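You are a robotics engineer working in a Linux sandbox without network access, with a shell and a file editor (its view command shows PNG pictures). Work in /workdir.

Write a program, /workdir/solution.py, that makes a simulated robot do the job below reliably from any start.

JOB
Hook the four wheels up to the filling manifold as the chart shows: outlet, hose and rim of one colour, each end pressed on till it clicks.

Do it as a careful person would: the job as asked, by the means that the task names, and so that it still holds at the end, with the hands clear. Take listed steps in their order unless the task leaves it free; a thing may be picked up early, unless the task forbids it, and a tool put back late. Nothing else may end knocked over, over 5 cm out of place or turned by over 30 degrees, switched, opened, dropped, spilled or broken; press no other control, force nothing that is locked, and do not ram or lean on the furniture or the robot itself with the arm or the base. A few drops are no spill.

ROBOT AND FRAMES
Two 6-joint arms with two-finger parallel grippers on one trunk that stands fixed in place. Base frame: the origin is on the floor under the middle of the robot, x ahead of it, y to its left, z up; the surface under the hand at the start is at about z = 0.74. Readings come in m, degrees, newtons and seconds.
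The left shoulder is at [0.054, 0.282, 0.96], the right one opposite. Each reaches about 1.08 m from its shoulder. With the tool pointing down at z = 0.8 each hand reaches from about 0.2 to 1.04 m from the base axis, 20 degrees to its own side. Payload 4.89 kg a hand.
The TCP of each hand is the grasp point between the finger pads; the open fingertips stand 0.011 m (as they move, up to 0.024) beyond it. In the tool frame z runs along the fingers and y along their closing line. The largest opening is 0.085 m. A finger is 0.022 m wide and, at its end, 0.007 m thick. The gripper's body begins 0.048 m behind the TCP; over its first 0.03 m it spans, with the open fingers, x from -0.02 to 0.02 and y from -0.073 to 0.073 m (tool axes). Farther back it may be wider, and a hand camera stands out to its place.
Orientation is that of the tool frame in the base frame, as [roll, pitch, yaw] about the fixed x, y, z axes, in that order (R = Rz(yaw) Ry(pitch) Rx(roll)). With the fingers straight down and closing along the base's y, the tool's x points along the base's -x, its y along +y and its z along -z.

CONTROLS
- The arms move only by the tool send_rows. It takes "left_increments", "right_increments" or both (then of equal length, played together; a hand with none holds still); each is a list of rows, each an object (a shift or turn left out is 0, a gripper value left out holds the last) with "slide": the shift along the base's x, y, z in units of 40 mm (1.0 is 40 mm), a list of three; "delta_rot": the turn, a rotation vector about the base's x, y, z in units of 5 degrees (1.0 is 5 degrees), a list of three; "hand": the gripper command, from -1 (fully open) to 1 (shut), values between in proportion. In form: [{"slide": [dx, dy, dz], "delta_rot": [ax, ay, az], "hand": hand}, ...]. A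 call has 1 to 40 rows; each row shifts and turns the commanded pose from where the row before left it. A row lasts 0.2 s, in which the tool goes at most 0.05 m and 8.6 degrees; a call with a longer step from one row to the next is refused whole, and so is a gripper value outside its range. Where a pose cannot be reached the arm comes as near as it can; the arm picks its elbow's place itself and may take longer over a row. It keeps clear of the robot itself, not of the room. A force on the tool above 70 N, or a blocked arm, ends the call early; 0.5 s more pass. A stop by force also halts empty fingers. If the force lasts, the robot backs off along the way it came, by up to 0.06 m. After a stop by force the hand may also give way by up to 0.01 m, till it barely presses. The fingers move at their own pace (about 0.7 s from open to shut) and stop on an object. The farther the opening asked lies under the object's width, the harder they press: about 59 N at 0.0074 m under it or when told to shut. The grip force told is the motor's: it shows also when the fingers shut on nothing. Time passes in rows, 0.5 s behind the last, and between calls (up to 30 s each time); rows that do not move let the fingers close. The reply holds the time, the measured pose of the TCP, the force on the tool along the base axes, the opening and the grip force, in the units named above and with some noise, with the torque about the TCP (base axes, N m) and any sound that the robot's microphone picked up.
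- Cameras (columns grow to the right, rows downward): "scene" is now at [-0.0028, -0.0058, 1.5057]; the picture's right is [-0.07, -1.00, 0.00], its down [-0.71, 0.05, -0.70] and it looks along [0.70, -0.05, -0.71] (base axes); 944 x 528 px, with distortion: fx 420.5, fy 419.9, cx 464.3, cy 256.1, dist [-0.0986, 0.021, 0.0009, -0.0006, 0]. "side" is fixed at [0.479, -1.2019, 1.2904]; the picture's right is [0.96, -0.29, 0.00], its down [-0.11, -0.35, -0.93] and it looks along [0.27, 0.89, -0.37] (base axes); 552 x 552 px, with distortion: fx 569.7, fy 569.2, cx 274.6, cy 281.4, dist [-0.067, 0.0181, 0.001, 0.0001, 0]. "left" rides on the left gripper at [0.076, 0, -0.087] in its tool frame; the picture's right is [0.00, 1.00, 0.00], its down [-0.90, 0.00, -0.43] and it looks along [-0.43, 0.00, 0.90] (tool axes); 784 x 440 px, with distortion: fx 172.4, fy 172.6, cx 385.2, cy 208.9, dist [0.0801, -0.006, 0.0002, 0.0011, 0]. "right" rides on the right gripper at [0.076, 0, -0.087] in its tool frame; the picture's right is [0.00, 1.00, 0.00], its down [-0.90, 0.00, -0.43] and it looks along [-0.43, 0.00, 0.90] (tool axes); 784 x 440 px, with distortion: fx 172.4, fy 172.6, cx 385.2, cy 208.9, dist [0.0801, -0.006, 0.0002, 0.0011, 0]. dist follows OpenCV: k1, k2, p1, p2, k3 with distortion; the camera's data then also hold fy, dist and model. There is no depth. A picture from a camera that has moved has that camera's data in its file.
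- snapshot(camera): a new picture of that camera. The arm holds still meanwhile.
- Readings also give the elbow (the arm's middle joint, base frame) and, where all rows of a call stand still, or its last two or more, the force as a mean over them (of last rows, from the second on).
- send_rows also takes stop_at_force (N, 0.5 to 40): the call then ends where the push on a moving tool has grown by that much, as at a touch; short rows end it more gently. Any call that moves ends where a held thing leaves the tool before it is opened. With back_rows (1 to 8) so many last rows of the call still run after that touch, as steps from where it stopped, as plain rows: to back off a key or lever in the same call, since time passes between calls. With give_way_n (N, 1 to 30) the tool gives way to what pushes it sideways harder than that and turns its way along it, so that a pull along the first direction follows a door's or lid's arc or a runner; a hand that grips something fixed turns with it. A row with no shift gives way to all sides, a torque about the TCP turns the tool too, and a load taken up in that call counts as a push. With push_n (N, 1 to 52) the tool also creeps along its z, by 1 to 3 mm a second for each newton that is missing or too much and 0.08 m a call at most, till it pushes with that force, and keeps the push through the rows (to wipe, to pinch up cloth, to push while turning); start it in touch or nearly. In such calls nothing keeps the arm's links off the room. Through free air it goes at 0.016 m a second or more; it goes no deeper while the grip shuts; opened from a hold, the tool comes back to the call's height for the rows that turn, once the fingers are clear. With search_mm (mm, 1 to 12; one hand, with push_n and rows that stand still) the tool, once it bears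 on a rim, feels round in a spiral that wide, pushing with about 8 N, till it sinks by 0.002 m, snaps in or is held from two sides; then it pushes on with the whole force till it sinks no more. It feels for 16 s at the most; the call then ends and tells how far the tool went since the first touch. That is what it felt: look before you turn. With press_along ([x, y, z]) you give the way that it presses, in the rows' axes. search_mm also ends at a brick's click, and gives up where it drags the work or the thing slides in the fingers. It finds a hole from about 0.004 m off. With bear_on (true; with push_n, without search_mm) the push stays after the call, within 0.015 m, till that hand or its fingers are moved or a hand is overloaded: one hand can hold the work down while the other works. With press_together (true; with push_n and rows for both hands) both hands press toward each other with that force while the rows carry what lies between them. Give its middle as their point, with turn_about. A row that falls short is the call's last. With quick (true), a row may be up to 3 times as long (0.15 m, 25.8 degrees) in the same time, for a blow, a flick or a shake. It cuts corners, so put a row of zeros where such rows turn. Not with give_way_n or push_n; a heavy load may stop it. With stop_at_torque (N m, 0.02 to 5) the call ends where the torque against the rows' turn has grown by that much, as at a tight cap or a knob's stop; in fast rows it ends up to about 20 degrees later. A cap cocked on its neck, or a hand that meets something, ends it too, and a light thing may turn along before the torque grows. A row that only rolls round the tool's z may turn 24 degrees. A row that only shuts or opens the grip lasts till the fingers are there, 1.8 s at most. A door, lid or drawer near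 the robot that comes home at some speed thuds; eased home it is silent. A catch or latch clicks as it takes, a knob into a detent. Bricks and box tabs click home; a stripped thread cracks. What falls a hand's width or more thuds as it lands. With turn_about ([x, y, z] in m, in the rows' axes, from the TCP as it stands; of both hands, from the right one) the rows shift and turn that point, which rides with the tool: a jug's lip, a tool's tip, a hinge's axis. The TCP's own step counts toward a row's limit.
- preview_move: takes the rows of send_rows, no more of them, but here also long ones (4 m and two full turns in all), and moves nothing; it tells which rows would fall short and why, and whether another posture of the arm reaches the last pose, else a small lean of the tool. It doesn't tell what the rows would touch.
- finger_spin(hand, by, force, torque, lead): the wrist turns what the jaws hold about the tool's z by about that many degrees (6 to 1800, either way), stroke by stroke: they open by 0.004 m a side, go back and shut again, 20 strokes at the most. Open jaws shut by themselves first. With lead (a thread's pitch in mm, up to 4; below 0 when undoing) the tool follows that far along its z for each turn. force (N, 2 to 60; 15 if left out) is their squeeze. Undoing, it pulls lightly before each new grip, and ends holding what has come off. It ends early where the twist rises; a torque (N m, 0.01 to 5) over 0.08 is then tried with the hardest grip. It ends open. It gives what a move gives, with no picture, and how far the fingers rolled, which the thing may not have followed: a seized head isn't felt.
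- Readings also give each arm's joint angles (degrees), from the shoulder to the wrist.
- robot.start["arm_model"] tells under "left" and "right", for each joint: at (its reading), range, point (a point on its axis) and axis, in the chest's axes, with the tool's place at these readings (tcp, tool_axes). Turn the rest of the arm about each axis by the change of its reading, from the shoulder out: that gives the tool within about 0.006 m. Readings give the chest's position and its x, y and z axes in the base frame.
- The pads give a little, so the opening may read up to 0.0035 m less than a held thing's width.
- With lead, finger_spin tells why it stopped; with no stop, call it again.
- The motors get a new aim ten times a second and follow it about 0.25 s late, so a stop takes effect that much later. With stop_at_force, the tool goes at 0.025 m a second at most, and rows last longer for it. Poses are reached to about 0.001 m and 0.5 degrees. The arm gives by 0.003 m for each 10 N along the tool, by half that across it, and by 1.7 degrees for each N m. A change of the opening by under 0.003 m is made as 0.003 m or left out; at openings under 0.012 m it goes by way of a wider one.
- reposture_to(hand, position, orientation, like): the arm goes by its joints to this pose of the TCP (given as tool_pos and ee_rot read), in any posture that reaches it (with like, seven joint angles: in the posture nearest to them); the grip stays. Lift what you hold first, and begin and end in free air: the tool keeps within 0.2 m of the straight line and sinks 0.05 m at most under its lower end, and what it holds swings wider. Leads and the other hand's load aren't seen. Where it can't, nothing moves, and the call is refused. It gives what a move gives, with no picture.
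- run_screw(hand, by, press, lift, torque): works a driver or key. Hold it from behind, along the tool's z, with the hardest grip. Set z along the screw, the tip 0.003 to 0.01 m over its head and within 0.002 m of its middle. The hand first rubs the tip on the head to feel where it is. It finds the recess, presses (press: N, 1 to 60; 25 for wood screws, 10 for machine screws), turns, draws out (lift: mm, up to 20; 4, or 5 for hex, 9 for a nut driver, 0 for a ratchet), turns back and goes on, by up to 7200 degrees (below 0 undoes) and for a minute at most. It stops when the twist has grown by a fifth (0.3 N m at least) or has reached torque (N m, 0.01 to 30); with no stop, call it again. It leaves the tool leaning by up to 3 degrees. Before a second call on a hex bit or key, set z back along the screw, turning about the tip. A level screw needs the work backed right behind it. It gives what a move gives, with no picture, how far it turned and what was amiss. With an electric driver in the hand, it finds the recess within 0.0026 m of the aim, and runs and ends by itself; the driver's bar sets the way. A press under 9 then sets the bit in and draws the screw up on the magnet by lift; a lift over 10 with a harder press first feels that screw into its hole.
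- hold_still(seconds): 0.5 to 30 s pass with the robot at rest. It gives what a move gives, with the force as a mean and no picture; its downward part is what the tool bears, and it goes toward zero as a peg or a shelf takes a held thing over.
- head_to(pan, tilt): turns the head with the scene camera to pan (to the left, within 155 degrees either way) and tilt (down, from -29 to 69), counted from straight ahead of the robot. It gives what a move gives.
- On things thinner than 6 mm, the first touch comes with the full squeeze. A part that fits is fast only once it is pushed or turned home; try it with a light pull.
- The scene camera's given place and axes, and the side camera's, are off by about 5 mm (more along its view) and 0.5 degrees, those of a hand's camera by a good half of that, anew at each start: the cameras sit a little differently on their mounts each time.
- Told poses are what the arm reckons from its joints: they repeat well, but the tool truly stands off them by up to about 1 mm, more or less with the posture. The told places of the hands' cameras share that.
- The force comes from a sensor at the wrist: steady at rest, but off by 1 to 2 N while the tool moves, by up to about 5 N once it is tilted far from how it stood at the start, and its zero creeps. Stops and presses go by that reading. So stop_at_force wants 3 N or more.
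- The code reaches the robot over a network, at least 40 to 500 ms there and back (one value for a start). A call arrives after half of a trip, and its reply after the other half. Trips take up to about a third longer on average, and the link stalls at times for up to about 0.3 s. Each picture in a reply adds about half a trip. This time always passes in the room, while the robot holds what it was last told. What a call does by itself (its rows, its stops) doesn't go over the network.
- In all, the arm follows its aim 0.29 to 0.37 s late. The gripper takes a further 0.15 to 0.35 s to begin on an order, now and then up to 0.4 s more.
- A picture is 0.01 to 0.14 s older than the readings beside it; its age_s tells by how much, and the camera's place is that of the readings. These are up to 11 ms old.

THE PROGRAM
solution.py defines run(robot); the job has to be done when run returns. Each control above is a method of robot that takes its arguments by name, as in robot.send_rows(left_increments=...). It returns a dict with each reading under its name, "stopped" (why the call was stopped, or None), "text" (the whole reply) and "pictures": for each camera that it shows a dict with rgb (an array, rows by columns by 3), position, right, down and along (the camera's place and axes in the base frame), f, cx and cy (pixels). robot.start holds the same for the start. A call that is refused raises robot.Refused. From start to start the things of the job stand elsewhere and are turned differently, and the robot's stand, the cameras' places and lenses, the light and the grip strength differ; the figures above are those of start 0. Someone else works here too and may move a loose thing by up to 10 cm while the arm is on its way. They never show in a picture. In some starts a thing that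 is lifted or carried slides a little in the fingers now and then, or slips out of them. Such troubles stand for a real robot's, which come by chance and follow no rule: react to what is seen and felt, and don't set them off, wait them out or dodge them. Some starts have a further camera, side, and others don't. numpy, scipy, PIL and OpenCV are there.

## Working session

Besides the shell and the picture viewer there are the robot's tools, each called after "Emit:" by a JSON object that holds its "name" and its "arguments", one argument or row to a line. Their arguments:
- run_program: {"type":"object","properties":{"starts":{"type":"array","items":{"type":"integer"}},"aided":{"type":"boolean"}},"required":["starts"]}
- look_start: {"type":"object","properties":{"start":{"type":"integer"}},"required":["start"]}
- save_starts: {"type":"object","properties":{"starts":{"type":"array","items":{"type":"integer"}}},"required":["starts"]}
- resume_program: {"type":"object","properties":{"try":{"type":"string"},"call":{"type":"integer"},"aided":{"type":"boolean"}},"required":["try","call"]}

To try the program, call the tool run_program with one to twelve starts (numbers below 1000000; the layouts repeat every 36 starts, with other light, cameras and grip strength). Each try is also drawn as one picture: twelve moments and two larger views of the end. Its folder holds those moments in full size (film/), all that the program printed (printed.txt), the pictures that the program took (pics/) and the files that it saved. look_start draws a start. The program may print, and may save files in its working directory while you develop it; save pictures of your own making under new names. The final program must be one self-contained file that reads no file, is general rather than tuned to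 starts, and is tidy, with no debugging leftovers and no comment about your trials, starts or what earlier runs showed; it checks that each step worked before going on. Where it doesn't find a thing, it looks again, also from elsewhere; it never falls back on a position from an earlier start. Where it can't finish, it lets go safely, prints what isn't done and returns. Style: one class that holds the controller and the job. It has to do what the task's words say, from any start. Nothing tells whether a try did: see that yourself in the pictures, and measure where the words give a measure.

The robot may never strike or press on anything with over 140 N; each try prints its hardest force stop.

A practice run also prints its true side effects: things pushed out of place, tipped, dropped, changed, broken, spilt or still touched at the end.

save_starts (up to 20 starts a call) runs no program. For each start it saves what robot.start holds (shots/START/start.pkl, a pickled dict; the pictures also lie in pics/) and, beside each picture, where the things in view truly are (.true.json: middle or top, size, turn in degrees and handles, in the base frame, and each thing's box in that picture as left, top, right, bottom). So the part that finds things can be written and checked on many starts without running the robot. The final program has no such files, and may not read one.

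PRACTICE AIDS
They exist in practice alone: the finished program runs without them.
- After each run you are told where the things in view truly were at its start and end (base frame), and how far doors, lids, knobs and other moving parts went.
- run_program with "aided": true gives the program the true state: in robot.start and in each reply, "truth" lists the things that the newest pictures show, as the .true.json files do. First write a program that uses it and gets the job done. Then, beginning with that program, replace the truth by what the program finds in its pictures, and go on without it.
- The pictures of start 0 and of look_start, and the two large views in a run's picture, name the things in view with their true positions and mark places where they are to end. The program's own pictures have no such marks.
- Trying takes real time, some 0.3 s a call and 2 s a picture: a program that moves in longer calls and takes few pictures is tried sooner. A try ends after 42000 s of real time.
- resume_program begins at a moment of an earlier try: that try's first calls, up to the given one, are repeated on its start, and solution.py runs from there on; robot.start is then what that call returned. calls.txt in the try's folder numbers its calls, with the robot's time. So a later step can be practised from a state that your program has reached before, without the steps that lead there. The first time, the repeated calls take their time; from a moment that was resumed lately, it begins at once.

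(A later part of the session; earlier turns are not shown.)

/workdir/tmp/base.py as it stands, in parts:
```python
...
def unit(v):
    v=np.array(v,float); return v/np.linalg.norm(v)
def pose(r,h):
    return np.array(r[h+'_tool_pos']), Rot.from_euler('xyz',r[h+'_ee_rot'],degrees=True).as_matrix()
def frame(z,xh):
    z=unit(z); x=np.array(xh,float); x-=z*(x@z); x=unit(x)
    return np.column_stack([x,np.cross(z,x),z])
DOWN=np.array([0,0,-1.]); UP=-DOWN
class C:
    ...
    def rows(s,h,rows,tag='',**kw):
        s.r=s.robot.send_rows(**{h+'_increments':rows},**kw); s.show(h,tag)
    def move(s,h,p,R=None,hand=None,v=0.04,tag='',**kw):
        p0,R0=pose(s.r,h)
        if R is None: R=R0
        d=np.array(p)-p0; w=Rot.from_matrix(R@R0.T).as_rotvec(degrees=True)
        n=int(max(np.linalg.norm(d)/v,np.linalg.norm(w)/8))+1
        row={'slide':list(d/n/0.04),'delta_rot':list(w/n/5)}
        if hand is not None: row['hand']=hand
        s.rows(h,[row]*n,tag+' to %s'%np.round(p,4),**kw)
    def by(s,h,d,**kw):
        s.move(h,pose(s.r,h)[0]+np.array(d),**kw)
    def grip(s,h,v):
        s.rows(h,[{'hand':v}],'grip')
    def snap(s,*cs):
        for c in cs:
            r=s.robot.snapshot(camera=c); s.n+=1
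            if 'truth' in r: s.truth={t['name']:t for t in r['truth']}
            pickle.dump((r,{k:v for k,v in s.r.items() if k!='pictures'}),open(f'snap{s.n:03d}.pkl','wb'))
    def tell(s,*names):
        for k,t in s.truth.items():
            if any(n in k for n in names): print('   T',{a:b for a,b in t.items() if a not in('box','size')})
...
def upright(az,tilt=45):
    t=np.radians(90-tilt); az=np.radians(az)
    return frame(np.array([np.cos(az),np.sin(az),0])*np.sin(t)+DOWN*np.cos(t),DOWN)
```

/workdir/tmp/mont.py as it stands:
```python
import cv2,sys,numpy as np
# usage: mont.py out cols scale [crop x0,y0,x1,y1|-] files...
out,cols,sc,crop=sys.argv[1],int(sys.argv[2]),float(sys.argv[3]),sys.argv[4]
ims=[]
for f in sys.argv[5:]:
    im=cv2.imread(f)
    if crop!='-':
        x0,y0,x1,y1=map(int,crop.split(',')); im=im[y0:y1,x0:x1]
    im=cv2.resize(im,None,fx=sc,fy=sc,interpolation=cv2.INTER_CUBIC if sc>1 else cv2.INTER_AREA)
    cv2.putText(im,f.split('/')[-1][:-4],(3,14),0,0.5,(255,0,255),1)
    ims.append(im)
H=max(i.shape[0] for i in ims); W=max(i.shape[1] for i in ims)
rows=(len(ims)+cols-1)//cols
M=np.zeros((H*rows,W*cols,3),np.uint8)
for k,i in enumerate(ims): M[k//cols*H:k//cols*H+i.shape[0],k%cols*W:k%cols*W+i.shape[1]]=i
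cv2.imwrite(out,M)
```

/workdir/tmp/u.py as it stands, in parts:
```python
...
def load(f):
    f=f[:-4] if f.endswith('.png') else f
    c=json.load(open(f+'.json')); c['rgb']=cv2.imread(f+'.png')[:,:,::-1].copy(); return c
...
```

View /workdir/tmp/a.png

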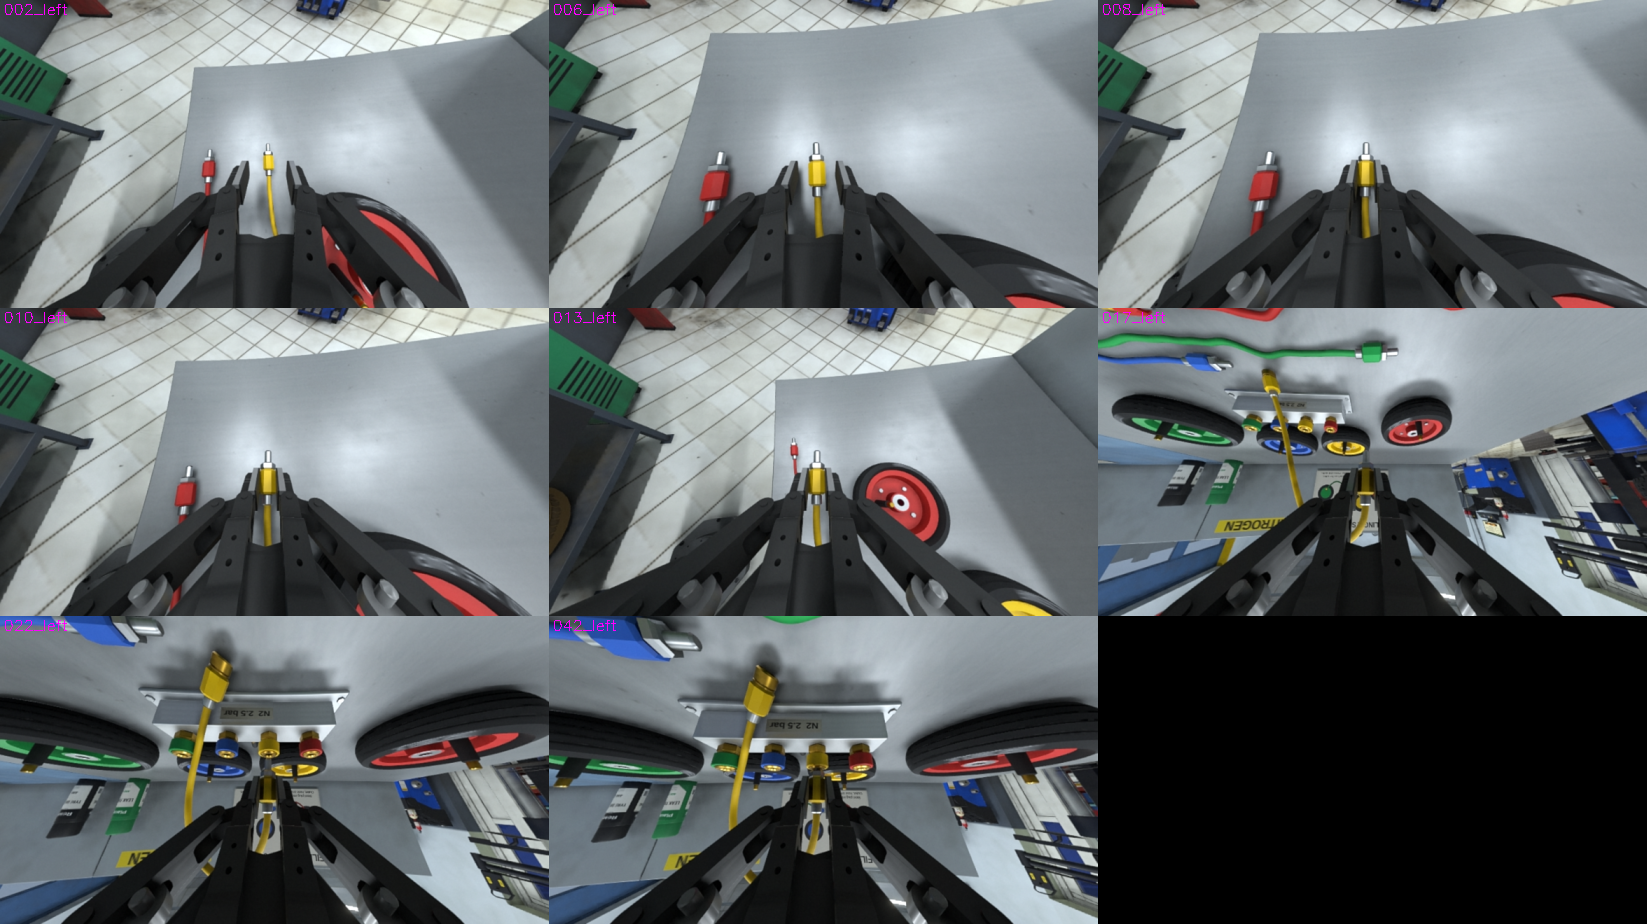

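View /workdir/tmp/b.png

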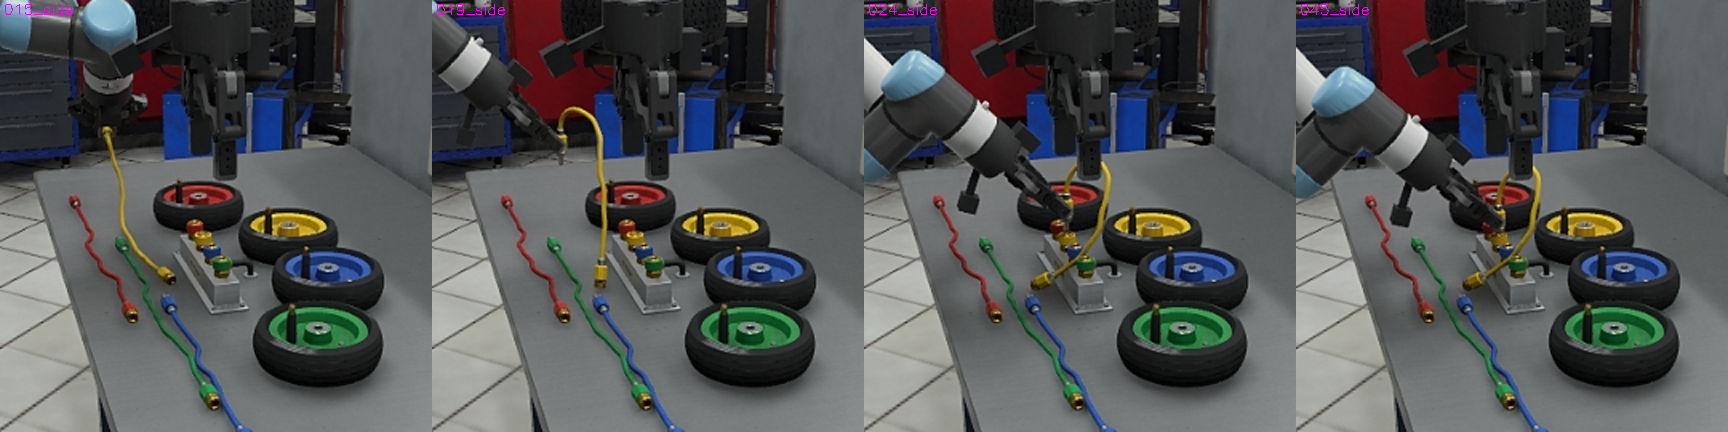

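```bash
cd /workdir; cat tmp/base.py - > solution.py <<'E'
def run(robot):
    c=C(robot)
    h='left'
    c.rows(h,[{},{}])
    for i in range(14):
        c.rows(h,[{'slide':[0,0,-0.002/0.04]},{},{},{}],'step')
        if np.linalg.norm(c.r[h+'_force'])>50 or 'click' in c.r['text']: break
    print(c.r['text'], list(c.r))
    c.snap(h); c.tell('yellow hose plug')
    for i in range(3):
        c.rows(h,[{'slide':[0,0,0.003/0.04]},{},{},{}],'up')
    c.snap(h); c.tell('yellow hose plug')
    c.grip(h,0.2); c.snap(h); c.tell('yellow')
    p,R=pose(c.r,h)
    c.move(h,p-R[:,2]*0.06); c.snap(h,'scene','side'); c.tell('yellow')
    c.move(h,[0.6,0.3,1.0],frame(DOWN,[-1,0,0]),hand=-1); c.snap(h,'scene','side'); c.tell('yellow')
E
```

```text
(no output)
```

Emit:
{"name": "resume_program", "arguments": {
  "try": "004_start0",
  "call": 36,
  "aided": true
}}

```text
start 0: the program ran to its end; ended at 73 s after 26 calls; force stops 0; side effects: none; picture: runs/005_start0/film.png
truly, at the start (base frame, m): red filling hose middle [0.659, 0.156, 0.744]; red hose plug middle [0.655, 0.405, 0.749], turned -172.0 degrees; red valve chuck middle [0.666, -0.086, 0.749], turned -175.0 degrees; green filling hose middle [0.706, -0.086, 0.744]; green hose plug middle [0.699, 0.163, 0.749], turned -171.0 degrees; green valve chuck middle [0.713, -0.328, 0.749], turned -174.0 degrees; yellow filling hose middle [0.75, 0.227, 0.745]; yellow hose plug middle [0.757, 0.406, 0.749], turned -175.0 degrees; yellow valve chuck middle [0.74, 0.056, 0.749], turned -179.0 degrees; blue filling hose middle [0.726, -0.255, 0.745]; blue hose plug middle [0.722, -0.076, 0.749], turned -171.0 degrees; blue valve chuck middle [0.726, -0.427, 0.749], turned -174.0 degrees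; green-rimmed wheel middle [0.867, -0.271, 0.779], turned -93.0 degrees; red-rimmed wheel middle [0.855, 0.265, 0.779], turned -90.0 degrees
truly, at the end (base frame, m): red filling hose middle [0.659, 0.156, 0.744]; red hose plug middle [0.655, 0.405, 0.749], turned -172.0 degrees; red valve chuck middle [0.666, -0.086, 0.749], turned -175.0 degrees; green filling hose middle [0.706, -0.086, 0.744]; green hose plug middle [0.699, 0.163, 0.749], turned -171.0 degrees; green valve chuck middle [0.713, -0.328, 0.749], turned -174.0 degrees; yellow filling hose middle [0.813, -0.034, 0.861]; yellow hose plug middle [0.8, 0.025, 0.822], turned 1.0 degrees; yellow valve chuck middle [0.752, -0.024, 0.758], turned -118.0 degrees; blue filling hose middle [0.726, -0.255, 0.745]; blue hose plug middle [0.722, -0.076, 0.749], turned -171.0 degrees; blue valve chuck middle [0.726, -0.427, 0.749], turned -174.0 degrees; green-rimmed wheel middle [0.867, -0.271, 0.779], turned -93.0 degrees; red-rimmed wheel middle [0.855, 0.265, 0.779], turned -90.0 degrees
8, -179.3] F [-2.3, 9.6, 39.4] M [-0.15, -0.48, -0.15] w 0.0181 58.7 q [24.5, 51.5, 0.0, 87.5, 184.0, 108.2, 17.5]   []
up left t 65.8 [0.7837, 0.0256, 0.8371] [-179.8, 47.7, -179.4] F [1.0, 8.2, 34.1] M [-0.14, -0.51, -0.16] w 0.0181 58.7 q [24.5, 51.4, 0.0, 87.5, 183.8, 108.1, 17.5]   []
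   T {'name': 'yellow hose plug', 'centre': [0.8, 0.025, 0.822], 'yaw': 1.0, 'tilt': 0, 'foot_top_z': [0.793, 0.851]}
grip left t 67.5 [0.7836, 0.0238, 0.8195] [179.9, 45.1, 179.9] F [0.1, 2.5, 3.1] M [-0.22, 0.29, -0.22] w 0.0335 0.1 q [24.3, 52.4, 0.0, 86.9, 181.7, 107.0, 17.6]   []
   T {'name': 'yellow filling hose', 'centre': [0.813, -0.034, 0.861], 'corners': [[0.8, 0.025, 0.851], [0.766, -0.036, 0.77], [0.823, -0.071, 0.853], [0.833, -0.024, 0.922]], 'top_z': 0.922}
   T {'name': 'yellow hose plug', 'centre': [0.8, 0.025, 0.822], 'yaw': 1.0, 'tilt': 0, 'foot_top_z': [0.793, 0.851]}
   T {'name': 'yellow valve chuck', 'centre': [0.752, -0.024, 0.758], 'yaw': -118.0, 'tilt': 56, 'foot_top_z': [0.736, 0.78]}
   T {'name': 'yellow-rimmed wheel', 'centre': [0.955, 0.08, 0.779], 'yaw': -91.0, 'tilt': 0, 'foot_top_z': [0.74, 0.818]}
 to [0.7411 0.0238 0.8619] left t 68.9 [0.7409, 0.0244, 0.862] [-180.0, 45.2, 179.9] F [0.4, 2.2, 1.5] M [-0.18, 0.15, -0.19] w 0.0335 0.0 q [25.8, 44.9, 0.0, 94.2, 181.3, 108.0, 18.8]   []
   T {'name': 'yellow filling hose', 'centre': [0.813, -0.034, 0.861], 'corners': [[0.8, 0.025, 0.851], [0.766, -0.036, 0.77], [0.823, -0.071, 0.853], [0.833, -0.024, 0.922]], 'top_z': 0.922}
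   T {'name': 'yellow hose plug', 'centre': [0.8, 0.025, 0.822], 'yaw': 1.0, 'tilt': 0, 'foot_top_z': [0.793, 0.851]}
   T {'name': 'yellow valve chuck', 'centre': [0.752, -0.024, 0.758], 'yaw': -118.0, 'tilt': 56, 'foot_top_z': [0.736, 0.78]}
   T {'name': 'yellow-rimmed wheel', 'centre': [0.955, 0.08, 0.779], 'yaw': -91.0, 'tilt': 0, 'foot_top_z': [0.74, 0.818]}
 to [0.6 0.3 1. ] left t 72.2 [0.5993, 0.2994, 0.9997] [-179.9, 0.1, 179.8] F [0.1, 0.5, 0.0] M [-0.05, 0.0, -0.01] w 0.0853 0.0 q [-1.5, 9.3, 0.0, 101.3, 110.7, 89.8, -1.7]   []
   T {'name': 'yellow filling hose', 'centre': [0.813, -0.034, 0.861], 'corners': [[0.8, 0.025, 0.851], [0.766, -0.036, 0.77], [0.823, -0.071, 0.853], [0.833, -0.024, 0.922]], 'top_z': 0.922}
   T {'name': 'yellow hose plug', 'centre': [0.8, 0.025, 0.822], 'yaw': 1.0, 'tilt': 0, 'foot_top_z': [0.793, 0.851]}
   T {'name': 'yellow valve chuck', 'centre': [0.752, -0.024, 0.758], 'yaw': -118.0, 'tilt': 56, 'foot_top_z': [0.736, 0.78]}
```

```bash
cd /workdir; R=runs/005_start0; head -42 $R/printed.txt | cut -c1-220 | grep -v '^right\|^chest\|^head'; python tmp/mont.py tmp/b.png 4 1.6 130,130,400,400 $(ls $R/pics/*side.png | tail -n 2)
```

```text
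 left t 44.5 [0.7836, 0.0251, 0.8408] [179.7, 46.2, -179.9] F [-0.5, 7.5, 21.9] M [-0.04, 0.08, -0.14] w 0.0181 58.5 q [24.4, 50.6, 0.0, 87.2, 181.2, 107.8, 17.6]   []
step left t 46.1 [0.7835, 0.0251, 0.8404] [179.7, 46.4, -179.8] F [-0.8, 7.9, 24.8] M [-0.06, 0.0, -0.16] w 0.0181 58.7 q [24.5, 50.7, 0.0, 87.3, 181.5, 107.8, 17.6]   []
step left t 47.7 [0.7835, 0.0253, 0.8383] [179.8, 46.4, -179.8] F [-0.7, 8.3, 25.1] M [-0.11, 0.0, -0.17] w 0.0181 58.8 q [24.4, 50.9, 0.0, 87.3, 181.7, 107.8, 17.6]   ['heard: snap']
step left t 49.3 [0.7834, 0.0253, 0.8383] [179.9, 46.4, -179.7] F [-1.1, 8.9, 28.6] M [-0.15, 0.07, -0.19] w 0.0181 58.7 q [24.4, 50.9, 0.0, 87.3, 181.8, 107.7, 17.7]   []
step left t 51.0 [0.7834, 0.0254, 0.8383] [180.0, 46.6, -179.6] F [-1.1, 9.1, 31.9] M [-0.15, 0.05, -0.19] w 0.0181 58.6 q [24.4, 51.0, 0.0, 87.3, 182.0, 107.8, 17.7]   []
step left t 52.6 [0.7834, 0.0254, 0.8381] [180.0, 46.8, -179.6] F [-1.5, 9.5, 34.9] M [-0.14, -0.02, -0.2] w 0.0181 58.9 q [24.5, 51.1, 0.0, 87.3, 182.3, 107.9, 17.6]   []
step left t 54.2 [0.7834, 0.0254, 0.838] [180.0, 47.0, -179.5] F [-2.1, 9.7, 37.8] M [-0.11, -0.11, -0.18] w 0.0181 58.9 q [24.5, 51.2, 0.0, 87.4, 182.7, 108.0, 17.6]   []
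step left t 55.8 [0.7834, 0.0254, 0.8379] [-180.0, 47.3, -179.4] F [-2.5, 10.2, 41.4] M [-0.12, -0.15, -0.2] w 0.0181 58.5 q [24.5, 51.3, 0.0, 87.4, 183.1, 108.1, 17.6]   []
step left t 57.4 [0.7835, 0.0255, 0.8376] [-179.9, 47.4, -179.4] F [-2.4, 10.2, 42.9] M [-0.11, -0.19, -0.16] w 0.0181 58.3 q [24.5, 51.3, 0.0, 87.4, 183.4, 108.1, 17.6]   []
step left t 59.1 [0.7836, 0.0256, 0.8373] [-179.7, 47.7, -179.2] F [-2.7, 10.5, 46.3] M [-0.14, -0.29, -0.15] w 0.0181 58.5 q [24.5, 51.5, 0.0, 87.5, 183.8, 108.1, 17.6]   []
step left t 60.7 [0.7835, 0.0256, 0.8371] [-179.7, 48.1, -179.2] F [-3.5, 10.4, 49.4] M [-0.12, -0.44, -0.14] w 0.0181 58.8 q [24.5, 51.6, 0.0, 87.5, 184.4, 108.3, 17.6]   []
time_s: 60.7
left_tool_pos: [0.7835, 0.0256, 0.8371]
left_ee_rot: [-179.7, 48.1, -179.2]
left_force: [-3.5, 10.4, 49.4]
left_mean force: [-3.5, 10.45, 49.23]
left_moment: [-0.12, -0.44, -0.14]
left_gripper_width: 0.0181
left_gripper_force: 58.8
left_joint angles: [24.5, 51.6, 0.0, 87.5, 184.4, 108.3, 17.6]
left_elbow: [0.3598, 0.275, 1.224]
left joints allow a turn about the tool's z of: [190.0, -150.0]
   T {'name': 'yellow hose plug', 'centre': [0.8, 0.025, 0.822], 'yaw': 1.0, 'tilt': 0, 'foot_top_z': [0.793, 0.851]}
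up left t 62.5 [0.7835, 0.0256, 0.8371] [-179.7, 48.1, -179.2] F [-2.9, 10.1, 44.5] M [-0.15, -0.48, -0.16] w 0.0181 58.7 q [24.5, 51.6, 0.0, 87.5, 184.3, 108.3, 17.5]   []
up left t 64.2 [0.7836, 0.0256, 0.8371] [-179.8, 47.8, -179.3] F [-2.3, 9.6, 39.4] M [-0.15, -0.48, -0.15] w 0.0181 58.7 q [24.5, 51.5, 0.0, 87.5, 184.0, 108.2, 17.5]   []
up left t 65.8 [0.7837, 0.0256, 0.8371] [-179.8, 47.7, -179.4] F [1.0, 8.2, 34.1] M [-0.14, -0.51, -0.16] w 0.0181 58.7 q [24.5, 51.4, 0.0, 87.5, 183.8, 108.1, 17.5]   []
   T {'name': 'yellow hose plug', 'centre': [0.8, 0.025, 0.822], 'yaw': 1.0, 'tilt': 0, 'foot_top_z': [0.793, 0.851]}
grip left t 67.5 [0.7836, 0.0238, 0.8195] [179.9, 45.1, 179.9] F [0.1, 2.5, 3.1] M [-0.22, 0.29, -0.22] w 0.0335 0.1 q [24.3, 52.4, 0.0, 86.9, 181.7, 107.0, 17.6]   []
   T {'name': 'yellow filling hose', 'centre': [0.813, -0.034, 0.861], 'corners': [[0.8, 0.025, 0.851], [0.766, -0.036, 0.77], [0.823, -0.071, 0.853], [0.833, -0.024, 0.922]], 'top_z': 0.922}
   T {'name': 'yellow hose plug', 'centre': [0.8, 0.025, 0.822], 'yaw': 1.0, 'tilt': 0, 'foot_top_z': [0.793, 0.851]}
```

```bash
cd /workdir; cat >> tmp/base.py <<'E'
def ik(h,p,R):
    sg=1 if h=='left' else -1
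    z=R[:,2]; W=np.array(p)-0.2418*z-np.array([0.06,0.42*sg,0.96])
    r=np.hypot(W[0],W[1]); psi=np.arctan2(W[1],W[0])+sg*np.arcsin(0.134/r)
    f=np.array([np.cos(psi),np.sin(psi),0]); l=np.array([-f[1],f[0],0])
    e=unit(np.cross(z,l)); V=W-0.1*e; u,v=V@f,V[2]
    c=(u*u+v*v-0.425**2-0.392**2)/(2*0.425*0.392)
    q4=np.arccos(np.clip(c,-1,1)); q2=np.arctan2(u,v)-np.arctan2(0.392*np.sin(q4),0.425+0.392*np.cos(q4))
    al=np.arctan2(e[2],e@f)
    q7=sg*np.arctan2(np.cross(-e,R[:,0])@-z,-e@R[:,0])
    return np.degrees([-sg*psi,q2,q4,q2+q4+al,np.arccos(-sg*z@l),q7])
def orient(h,psi,al,q6,q7):
    sg=1 if h=='left' else -1
    return (Rot.from_euler('ZYX',[psi,-al,sg*(q6-90)],degrees=True)*Rot.from_euler('z',sg*q7,degrees=True)).as_matrix()@np.diag([-1,1,-1.])
def wrist(h,p,R):
    q=ik(h,p,R); return np.array([-q[0] if h=='left' else q[0],q[3]-q[1]-q[2],q[4],q[5]])
def swing(s,h,p,R,hand=None,tag=''):
    p0,R0=pose(s.r,h); w0=wrist(h,p0,R0); w1=wrist(h,p,R); p=np.array(p)
    n=int(max(np.linalg.norm(p-p0)/0.03,np.linalg.norm(w1-w0)/6.5))+1
    rows=[]; Rp=R0
    for k in range(1,n+1):
        Rk=orient(h,*(w0+(w1-w0)*k/n))
        row={'slide':list((p-p0)/n/0.04),'delta_rot':list(Rot.from_matrix(Rk@Rp.T).as_rotvec(degrees=True)/5)}; Rp=Rk
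        if hand is not None: row['hand']=hand
        rows.append(row)
    for i in range(0,n,40): s.rows(h,rows[i:i+40],tag+' swing %s'%np.round(p,4))
C.swing=swing
E
cat > tmp/t.py <<'E'
exec(open('tmp/base.py').read())
import glob
for f in sorted(glob.glob('runs/004_start0/snap*.pkl'))[::3]:
    r=pickle.load(open(f,'rb'))[1]
    for h in ('left','right'):
        p,R=pose(r,h); q=ik(h,p,R); print(h,np.round(q-np.delete(r[h+'_joint angles'],2),1), np.abs(orient(h,*wrist(h,p,R))-R).max().round(5))
R=frame([.3,.5,-.7],[0,1,0]);print(np.abs(orient('right',*wrist('right',[.7,-.2,.9],R))-R).max())
E
python tmp/t.py
cat tmp/base.py - > solution.py <<'E'
def run(robot):
    c=C(robot)
    h='left'
    ctr=np.array([0.752,-0.024,0.758]); a=unit([-0.76*0.83,0.65*0.83,-0.56])
    R=frame(DOWN,a); gc=ctr-a*0.001
    p=gc-R@np.array([0,0,0.0145])
    c.swing(h,p+UP*0.1,R,hand=0.1); c.snap(h,'side')
    c.move(h,p+UP*0.03); c.snap(h,'side'); c.tell('yellow valve')
    c.move(h,p,v=0.01); c.snap(h,'side'); c.tell('yellow valve')
    c.grip(h,1); c.snap(h); c.tell('yellow valve')
    c.by(h,[-0.01,0.01,0.1]); c.snap(h,'side'); c.tell('yellow')
    p1,R1=pose(c.r,h)
    T=c.truth; cc=np.array(T['yellow valve chuck']['centre'])
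    tip=R1.T@(cc+a*0.0215-p1); print(tip)
    R=upright(-70,90-56)
    c.swing(h,[0.80,0.15,0.90],R); c.snap(h,'side','scene'); c.tell('yellow')
    o=np.array([0.922,0.0805,0.818])
    c.move(h,o+UP*0.04-R@tip,R); c.snap(h,'side','scene'); c.tell('yellow')
    c.move(h,o+UP*0.005-R@tip,R); c.snap(h,'side','scene'); c.tell('yellow')
E
```

```text
left [-0.1 -0.   0.  -0.1 -0.1  0. ] 0.0
right [-0.   0.1  0.   0.  -0.  -0. ] 0.0
left [-0.  -0.  -0.   0.1 -0.  -0.1] 0.0
right [-0.   0.1  0.   0.  -0.  -0. ] 0.0
left [-0.   0.  -0.1 -0.1  0.   0.1] 0.0
right [-0.   0.1  0.1  0.  -0.  -0. ] 0.0
left [-0. -0. -0.  0. -0. -0.] 0.0
right [-0.   0.1  0.   0.  -0.  -0. ] 0.0
left [-0.   0.1 -0.   0.1 -0.  -0.1] 0.0
right [-0.   0.1  0.   0.  -0.  -0. ] 0.0
left [ 0.  -0.1  0.1  0.  -0.1 -0. ] 0.0
right [-0.  -0.1  0.2  0.1 -0.  -0. ] 0.0
3.3306690738754696e-16
```

Emit:
{"name": "resume_program", "arguments": {
  "try": "005_start0",
  "call": 62,
  "aided": true
}}

```text
start 0: the program ran to its end; ended at 94 s after 26 calls; force stops 0; side effects: fh yellow hose chuck is still touched; picture: runs/006_start0/film.png
truly, at the start (base frame, m): red filling hose middle [0.659, 0.156, 0.744]; red hose plug middle [0.655, 0.405, 0.749], turned -172.0 degrees; red valve chuck middle [0.666, -0.086, 0.749], turned -175.0 degrees; green filling hose middle [0.706, -0.086, 0.744]; green hose plug middle [0.699, 0.163, 0.749], turned -171.0 degrees; green valve chuck middle [0.713, -0.328, 0.749], turned -174.0 degrees; yellow filling hose middle [0.75, 0.227, 0.745]; yellow hose plug middle [0.757, 0.406, 0.749], turned -175.0 degrees; yellow valve chuck middle [0.74, 0.056, 0.749], turned -179.0 degrees; blue filling hose middle [0.726, -0.255, 0.745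]; blue hose plug middle [0.722, -0.076, 0.749], turned -171.0 degrees; blue valve chuck middle [0.726, -0.427, 0.749], turned -174.0 degrees; green-rimmed wheel middle [0.867, -0.271, 0.779], turned -93.0 degrees; red-rimmed wheel middle [0.855, 0.265, 0.779], turned -90.0 degrees
truly, at the end (base frame, m): red filling hose middle [0.659, 0.156, 0.744]; red hose plug middle [0.655, 0.405, 0.749], turned -172.0 degrees; red valve chuck middle [0.666, -0.086, 0.749], turned -175.0 degrees; green filling hose middle [0.706, -0.086, 0.744]; green hose plug middle [0.699, 0.163, 0.749], turned -171.0 degrees; green valve chuck middle [0.713, -0.328, 0.749], turned -174.0 degrees; yellow filling hose middle [0.902, 0.062, 0.867]; yellow hose plug middle [0.8, 0.025, 0.822], turned 1.0 degrees; yellow valve chuck middle [0.922, 0.079, 0.844], turned -144.0 degrees; blue filling hose middle [0.726, -0.255, 0.745]; blue hose plug middle [0.722, -0.076, 0.749], turned -171.0 degrees; blue valve chuck middle [0.726, -0.427, 0.749], turned -174.0 degrees; yellow-rimmed wheel middle [0.955, 0.08, 0.779], turned -91.0 degrees; red-rimmed wheel middle [0.855, 0.265, 0.779], turned -90.0 degrees; blue-rimmed wheel middle [0.95, -0.098, 0.779], turned -90.0 degrees; green-rimmed wheel middle [0.867, -0.271, 0.779], turned -93.0 degrees
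e': 'yellow valve chuck', 'centre': [0.741, -0.014, 0.855], 'yaw': -118.0, 'tilt': 57, 'foot_top_z': [0.833, 0.876]}
   T {'name': 'yellow-rimmed wheel', 'centre': [0.955, 0.08, 0.779], 'yaw': -91.0, 'tilt': 0, 'foot_top_z': [0.74, 0.818]}
[ 0.02   -0.0006  0.0306]
 swing [0.8  0.15 0.9 ] left t 87.6 [0.8008, 0.1503, 0.8995] [179.9, 55.9, 110.0] F [-3.1, -1.0, -0.8] M [0.01, -0.18, 0.33] w 0.0192 58.7 q [-4.5, 42.9, 0.0, 91.2, 155.8, 37.1, -63.6]   []
   T {'name': 'yellow filling hose', 'centre': [0.84, 0.086, 0.929], 'corners': [[0.805, 0.136, 0.908], [0.801, 0.026, 0.851], [0.877, 0.07, 0.934], [0.875, 0.106, 0.968]], 'top_z': 0.98}
   T {'name': 'yellow hose plug', 'centre': [0.8, 0.025, 0.822], 'yaw': 2.0, 'tilt': 1, 'foot_top_z': [0.793, 0.851]}
   T {'name': 'yellow valve chuck', 'centre': [0.805, 0.136, 0.886], 'yaw': -144.0, 'tilt': 1, 'foot_top_z': [0.865, 0.908]}
   T {'name': 'yellow-rimmed wheel', 'centre': [0.955, 0.08, 0.779], 'yaw': -91.0, 'tilt': 0, 'foot_top_z': [0.74, 0.818]}
 to [0.9177 0.094  0.8917] left t 90.8 [0.9175, 0.0945, 0.8912] [-179.8, 56.3, 110.2] F [-2.3, -0.6, 0.0] M [0.05, -0.04, 0.22] w 0.0192 58.6 q [0.2, 58.8, 0.0, 62.0, 148.2, 38.6, -56.4]   []
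   T {'name': 'yellow filling hose', 'centre': [0.903, 0.064, 0.89], 'corners': [[0.971, 0.088, 0.919], [0.801, 0.026, 0.851], [0.801, 0.026, 0.851], [0.973, 0.085, 0.903]], 'top_z': 0.933}
   T {'name': 'yellow hose plug', 'centre': [0.8, 0.025, 0.822], 'yaw': 1.0, 'tilt': 1, 'foot_top_z': [0.793, 0.851]}
   T {'name': 'yellow valve chuck', 'centre': [0.922, 0.08, 0.878], 'yaw': -144.0, 'tilt': 0, 'foot_top_z': [0.857, 0.9]}
   T {'name': 'yellow-rimmed wheel', 'centre': [0.955, 0.08, 0.779], 'yaw': -91.0, 'tilt': 0, 'foot_top_z': [0.74, 0.818]}
 to [0.9177 0.094  0.8567] left t 93.5 [0.918, 0.0934, 0.8571] [179.8, 55.9, 109.8] F [-2.0, -0.4, 0.1] M [0.04, -0.02, 0.2] w 0.0192 57.9 q [0.3, 61.6, 0.0, 61.8, 150.6, 39.1, -56.6]   []
   T {'name': 'yellow filling hose', 'centre': [0.902, 0.062, 0.867], 'corners': [[0.971, 0.084, 0.884], [0.801, 0.026, 0.851], [0.801, 0.026, 0.851], [0.973, 0.08, 0.868]], 'top_z': 0.899}
   T {'name': 'yellow hose plug', 'centre': [0.8, 0.025, 0.822], 'yaw': 1.0, 'tilt': 1, 'foot_top_z': [0.793, 0.851]}
   T {'name': 'yellow valve chuck', 'centre': [0.922, 0.079, 0.844], 'yaw': -144.0, 'tilt': 1, 'foot_top_z': [0.823, 0.866]}
   T {'name': 'yellow-rimmed wheel', 'centre': [0.955, 0.08, 0.779], 'yaw': -91.0, 'tilt': 0, 'foot_top_z': [0.74, 0.818]}
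```

```bash
cd /workdir; R=runs/006_start0; head -16 $R/printed.txt | cut -c1-220; python tmp/mont.py tmp/b.png 4 2 170,150,380,370 $(ls $R/pics/*side.png | tail -n 7);  python tmp/mont.py tmp/c.png 4 1.4 235,100,535,340 $(ls $R/pics/*left.png | tail -n 8); python -c "
import cv2,numpy as np
a=cv2.imread('tmp/b.png');b=cv2.imread('tmp/c.png');cv2.imwrite('tmp/a.png',np.vstack([a,b]))"
```

```text
 swing [ 0.7526 -0.0245  0.8731] left t 76.3 [0.7531, -0.025, 0.8731] [180.0, -0.3, 139.8] F [-0.2, 1.2, -0.4] M [-0.17, -0.03, 0.0] w 0.0381 0.0 q [23.3, 52.2, 0.0, 53.2, 105.2, 90.1, -16.8]   []
 to [ 0.7526 -0.0245  0.8031] left t 78.0 [0.752, -0.0235, 0.8033] [179.9, -0.2, 139.8] F [-0.2, 0.2, 0.4] M [-0.02, -0.04, 0.01] w 0.0381 0.0 q [23.3, 55.7, 0.0, 57.3, 112.9, 90.2, -16.9]   []
   T {'name': 'yellow valve chuck', 'centre': [0.752, -0.024, 0.758], 'yaw': -118.0, 'tilt': 56, 'foot_top_z': [0.736, 0.78]}
 to [ 0.7526 -0.0245  0.7731] left t 80.0 [0.7527, -0.027, 0.7765] [178.7, 0.1, 139.7] F [-4.5, -3.8, 6.3] M [0.56, -0.64, 0.0] w 0.0381 0.9 q [23.8, 57.7, 0.0, 57.9, 116.0, 91.2, -16.5]   []
   T {'name': 'yellow valve chuck', 'centre': [0.752, -0.024, 0.758], 'yaw': -119.0, 'tilt': 56, 'foot_top_z': [0.736, 0.78]}
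grip left t 82.1 [0.7535, -0.0264, 0.7768] [179.0, 0.1, 139.6] F [-4.2, -3.1, 7.0] M [0.53, -0.69, 0.0] w 0.0197 59.2 q [23.7, 57.7, 0.0, 57.9, 115.9, 90.9, -16.7]   []
   T {'name': 'yellow valve chuck', 'centre': [0.751, -0.025, 0.758], 'yaw': -118.0, 'tilt': 56, 'foot_top_z': [0.736, 0.78]}
 to [ 0.7435 -0.0164  0.8768] left t 83.8 [0.7432, -0.0149, 0.8735] [-179.8, -0.2, 139.7] F [-1.1, 0.6, -0.7] M [-0.1, -0.15, -0.03] w 0.0197 58.9 q [22.9, 50.0, 0.0, 57.4, 107.2, 89.9, -17.3]   []
   T {'name': 'yellow filling hose', 'centre': [0.812, -0.012, 0.914], 'corners': [[0.816, 0.029, 0.907], [0.755, -0.026, 0.866], [0.816, -0.057, 0.925], [0.844, 0.005, 0.958]], 'top_z': 0.96}
   T {'name': 'yellow hose plug', 'centre': [0.8, 0.025, 0.822], 'yaw': 2.0, 'tilt': 1, 'foot_top_z': [0.793, 0.851]}
   T {'name': 'yellow valve chuck', 'centre': [0.741, -0.014, 0.855], 'yaw': -118.0, 'tilt': 57, 'foot_top_z': [0.833, 0.876]}
   T {'name': 'yellow-rimmed wheel', 'centre': [0.955, 0.08, 0.779], 'yaw': -91.0, 'tilt': 0, 'foot_top_z': [0.74, 0.818]}
[ 0.02   -0.0006  0.0306]
 swing [0.8  0.15 0.9 ] left t 87.6 [0.8008, 0.1503, 0.8995] [179.9, 55.9, 110.0] F [-3.1, -1.0, -0.8] M [0.01, -0.18, 0.33] w 0.0192 58.7 q [-4.5, 42.9, 0.0, 91.2, 155.8, 37.1, -63.6]   []
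   T {'name': 'yellow filling hose', 'centre': [0.84, 0.086, 0.929], 'corners': [[0.805, 0.136, 0.908], [0.801, 0.026, 0.851], [0.877, 0.07, 0.934], [0.875, 0.106, 0.968]], 'top_z': 0.98}
   T {'name': 'yellow hose plug', 'centre': [0.8, 0.025, 0.822], 'yaw': 2.0, 'tilt': 1, 'foot_top_z': [0.793, 0.851]}
```

View /workdir/tmp/a.png

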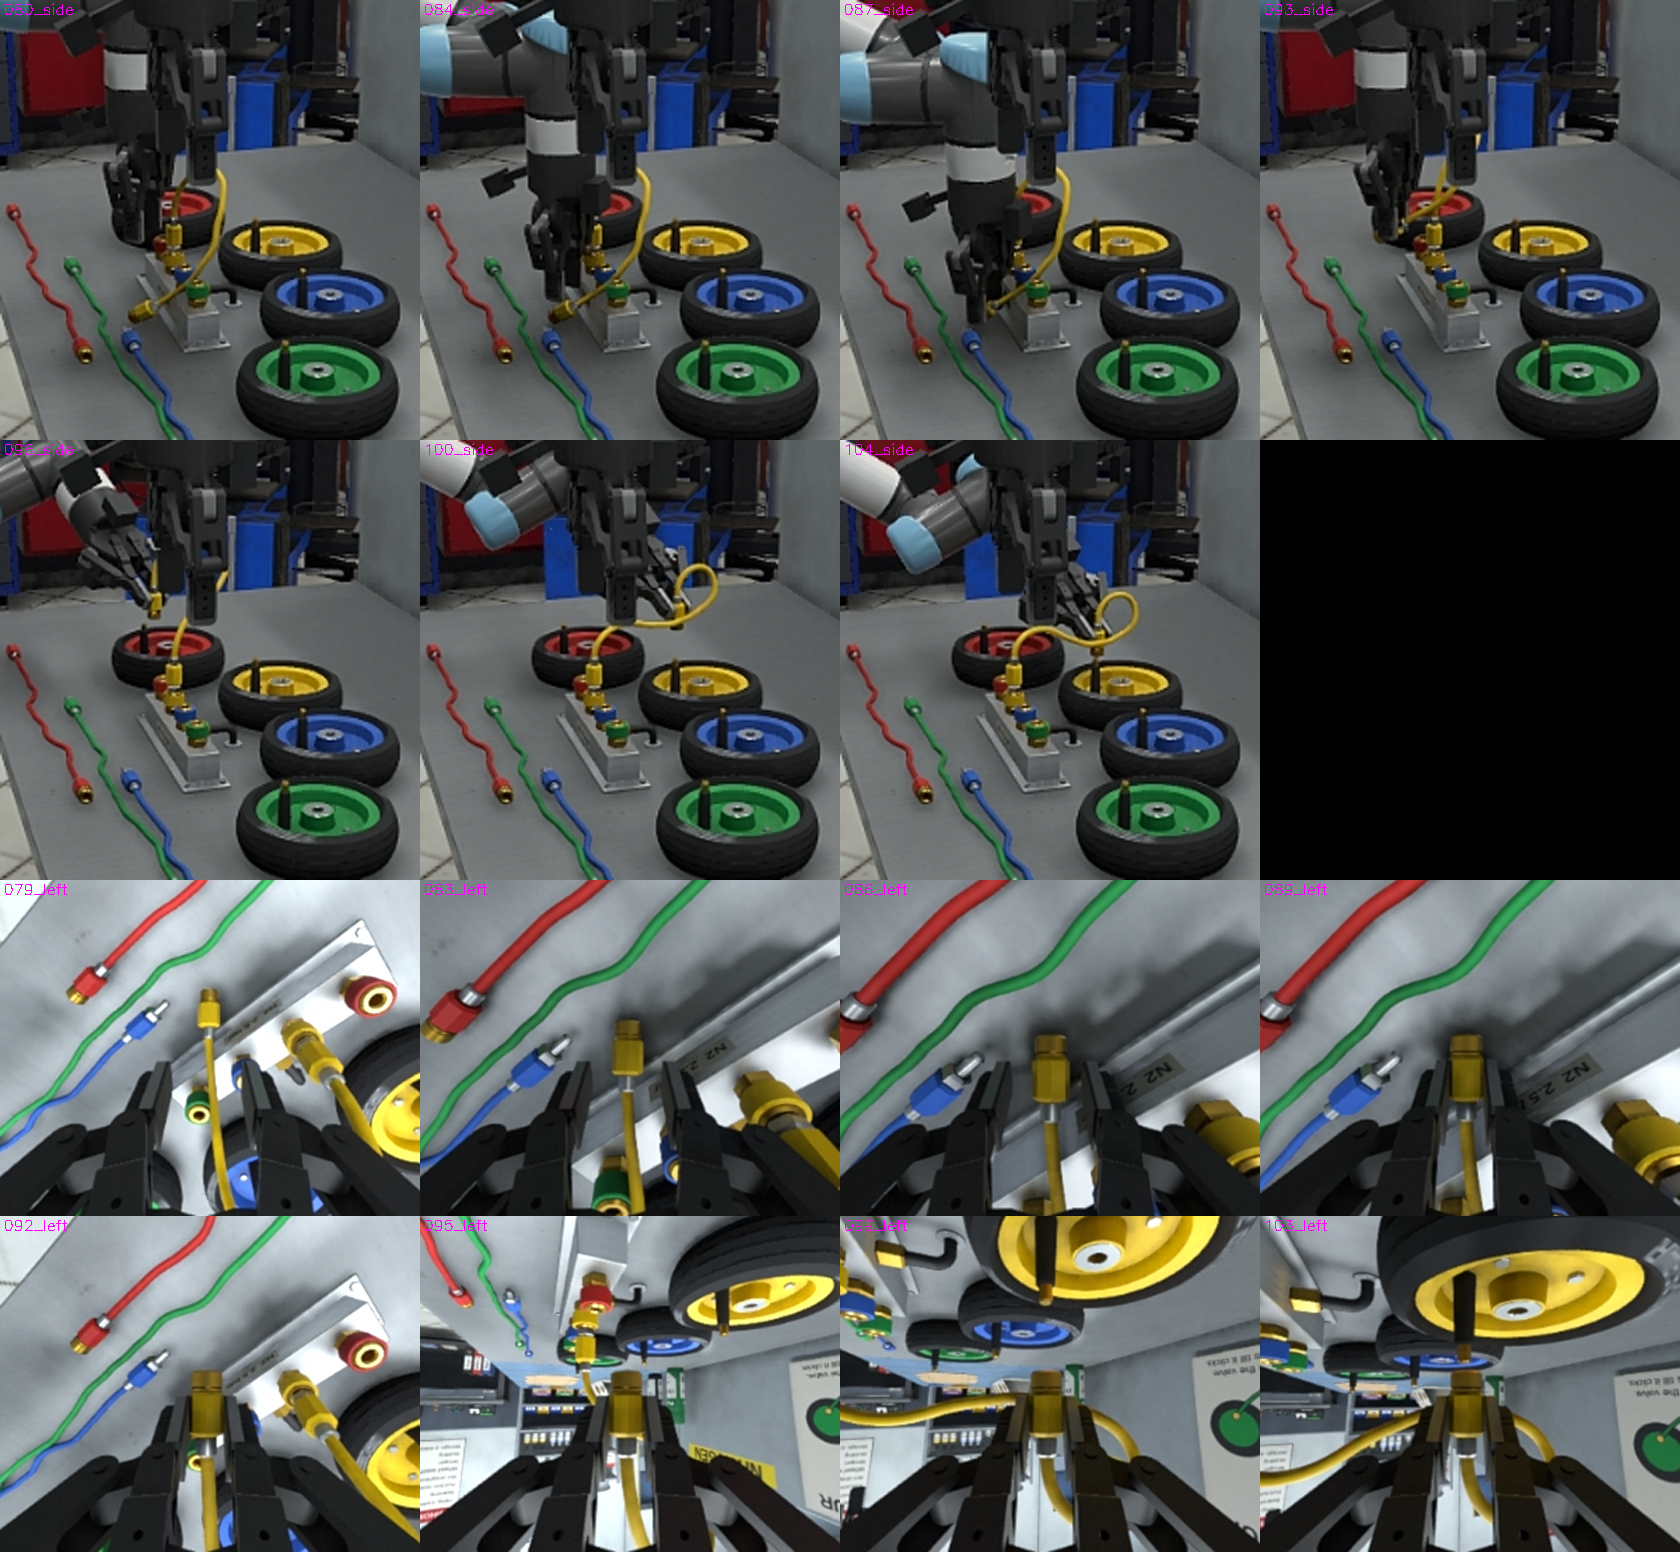

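```bash
cd /workdir; tail -3 runs/006_start0/calls.txt; cat tmp/base.py - > solution.py <<'E'
def run(robot):
    c=C(robot)
    h='left'
    c.rows(h,[{},{}])
    p0,R=pose(c.r,h)
    p0=p0+np.array([0,0.001,-0.002])
    for dx,dy in [(0,0),(1.5,0),(2.5,0),(3.5,0),(-1.5,0),(-2.5,0),(-3.5,0),(0,1.5),(0,2.5),(0,3.5),(0,-1.5),(0,-2.5),(0,-3.5)]:
        p=p0+np.array([dx,dy,0])*0.001
        c.move(h,p,R); c.move(h,p,R,tag='AT %s %s'%(dx,dy))
        c.rows(h,[{'slide':[0,0,-0.002/0.04]}]*10,'TOUCH',stop_at_force=7)
        c.snap(h); c.tell('yellow valve','yellow-r')
        if 'snap' in c.r['text']: break
        c.by(h,[0,0,p0[2]-pose(c.r,h)[0][2]])
    p=p0+np.array([0.003,0.002,0])
    c.move(h,p,R); c.move(h,p,R,tag='AT')
    c.rows(h,[{}]*10,'SEARCH',push_n=45,search_mm=6,press_along=[0,0,-1])
    print(c.r['text'])
    c.snap(h,'side'); c.tell('yellow')
E
```

```text
86 93.6 s snapshot
87 93.8 s snapshot
88 94.1 s snapshot
```

Emit:
{"name": "resume_program", "arguments": {
  "try": "006_start0",
  "call": 85,
  "aided": true
}}

```text
start 0: the program ran to its end; ended at 175 s after 71 calls; force stops 0; side effects: fh yellow hose chuck is still touched; fh yellow hose is still touched; picture: runs/007_start0/film.png
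truly, at the start (base frame, m): red filling hose middle [0.659, 0.156, 0.744]; red hose plug middle [0.655, 0.405, 0.749], turned -172.0 degrees; red valve chuck middle [0.666, -0.086, 0.749], turned -175.0 degrees; green filling hose middle [0.706, -0.086, 0.744]; green hose plug middle [0.699, 0.163, 0.749], turned -171.0 degrees; green valve chuck middle [0.713, -0.328, 0.749], turned -174.0 degrees; yellow filling hose middle [0.75, 0.227, 0.745]; yellow hose plug middle [0.757, 0.406, 0.749], turned -175.0 degrees; yellow valve chuck middle [0.74, 0.056, 0.749], turned -179.0 degrees; blue filling hose middle [0.726, -0.255, 0.745]; blue hose plug middle [0.722, -0.076, 0.749], turned -171.0 degrees; blue valve chuck middle [0.726, -0.427, 0.749], turned -174.0 degrees; green-rimmed wheel middle [0.867, -0.271, 0.779], turned -93.0 degrees; red-rimmed wheel middle [0.855, 0.265, 0.779], turned -90.0 degrees
truly, at the end (base frame, m): red filling hose middle [0.659, 0.156, 0.744]; red hose plug middle [0.655, 0.405, 0.749], turned -172.0 degrees; red valve chuck middle [0.666, -0.086, 0.749], turned -175.0 degrees; green filling hose middle [0.706, -0.086, 0.744]; green hose plug middle [0.699, 0.163, 0.749], turned -171.0 degrees; green valve chuck middle [0.713, -0.328, 0.749], turned -174.0 degrees; yellow filling hose middle [0.903, 0.063, 0.846]; yellow hose plug middle [0.801, 0.025, 0.822], turned 1.0 degrees; yellow valve chuck middle [0.921, 0.08, 0.83], turned -141.0 degrees; blue filling hose middle [0.726, -0.255, 0.745]; blue hose plug middle [0.722, -0.076, 0.749], turned -171.0 degrees; blue valve chuck middle [0.726, -0.427, 0.749], turned -174.0 degrees; yellow-rimmed wheel middle [0.955, 0.08, 0.779], turned -91.0 degrees; red-rimmed wheel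 middle [0.855, 0.265, 0.779], turned -90.0 degrees; blue-rimmed wheel middle [0.95, -0.098, 0.779], turned -90.0 degrees; green-rimmed wheel middle [0.867, -0.271, 0.779], turned -93.0 degrees
921, 0.0957, 0.8549] [179.8, 55.9, 110.0] F [-3.0, -0.9, -0.5] M [0.03, -0.12, 0.31] w 0.0197 58.7 q [0.2, 62.0, 0.0, 61.2, 150.4, 39.1, -56.6]   []
AT to [0.9209 0.0961 0.8548] left t 162.6 [0.9209, 0.0959, 0.855] [179.8, 55.9, 109.9] F [-2.8, -0.4, -0.6] M [-0.02, -0.11, 0.26] w 0.0197 59.1 q [0.1, 62.0, 0.0, 61.2, 150.4, 39.1, -56.7]   []
SEARCH left t 174.7 [0.9168, 0.0932, 0.8236] [179.3, 60.0, 109.5] F [-4.6, -0.8, 2.2] M [0.08, 0.08, 0.12] w 0.0192 58.5 q [-0.3, 65.9, 0.0, 61.9, 158.4, 35.6, -54.3] STOP stopped in row 10 (left hand): it sank and bears again, or is held from two sides; the commanded pose is now the measured one ['the left tool went since the first touch: [-0.0041, -0.0027, -0.0287]', 'heard: snap', 'stopped in row 10 (left hand): it sank and bears again, or is held from two sides; the commanded pose is now the measured one']
time_s: 174.7
left_tool_pos: [0.9168, 0.0932, 0.8236]
left_ee_rot: [179.3, 60.0, 109.5]
left_force: [-4.6, -0.8, 2.2]
left_mean force: [-2.35, -0.67, 19.7]
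left_moment: [0.08, 0.08, 0.12]
left_gripper_width: 0.0192
left_gripper_force: 58.5
left_joint angles: [-0.3, 65.9, 0.0, 61.9, 158.4, 35.6, -54.3]
left_elbow: [0.4479, 0.4147, 1.134]
right_tool_pos: [0.7082, -0.3675, 1.0426]
right_ee_rot: [-179.9, 0.1, 180.0]
right_force: [0.8, -0.3, 0.4]
right_mean force: [0.55, 0.05, 0.53]
right_moment: [0.03, 0.12, 0.02]
right_gripper_width: 0.0853
right_gripper_force: 0.1
right_joint angles: [-7.2, 20.8, 0.0, 79.8, 100.7, 90.1, -7.2]
right_elbow: [0.2111, -0.432, 1.3571]
left joints allow a turn about the tool's z of: [120.0, -230.0]
the left tool went since the first touch: [-0.0041, -0.0027, -0.0287]
chest position: [-0.0003, -0.0001, 0.9601]
chest axes: [[1.0, 0.0, 0.0002], [0.0, 1.0, 0.0], [-0.0002, 0.0, 1.0]]
head pan, tilt: [-3.9, 45.6]
heard: snap
stopped in row 10 (left hand): it sank and bears again, or is held from two sides; the commanded pose is now the measured one
   T {'name': 'yellow filling hose', 'centre': [0.903, 0.063, 0.846], 'corners': [[0.97, 0.086, 0.859], [0.802, 0.026, 0.851], [0.802, 0.026, 0.851], [0.97, 0.082, 0.843]], 'top_z': 0.879}
   T {'name': 'yellow hose plug', 'centre': [0.801, 0.025, 0.822], 'yaw': 1.0, 'tilt': 2, 'foot_top_z': [0.793, 0.852]}
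   T {'name': 'yellow valve chuck', 'centre': [0.921, 0.08, 0.83], 'yaw': -141.0, 'tilt': 0, 'foot_top_z': [0.809, 0.852]}
   T {'name': 'yellow-rimmed wheel', 'centre': [0.955, 0.08, 0.779], 'yaw': -91.0, 'tilt': 0, 'foot_top_z': [0.74, 0.818]}
```

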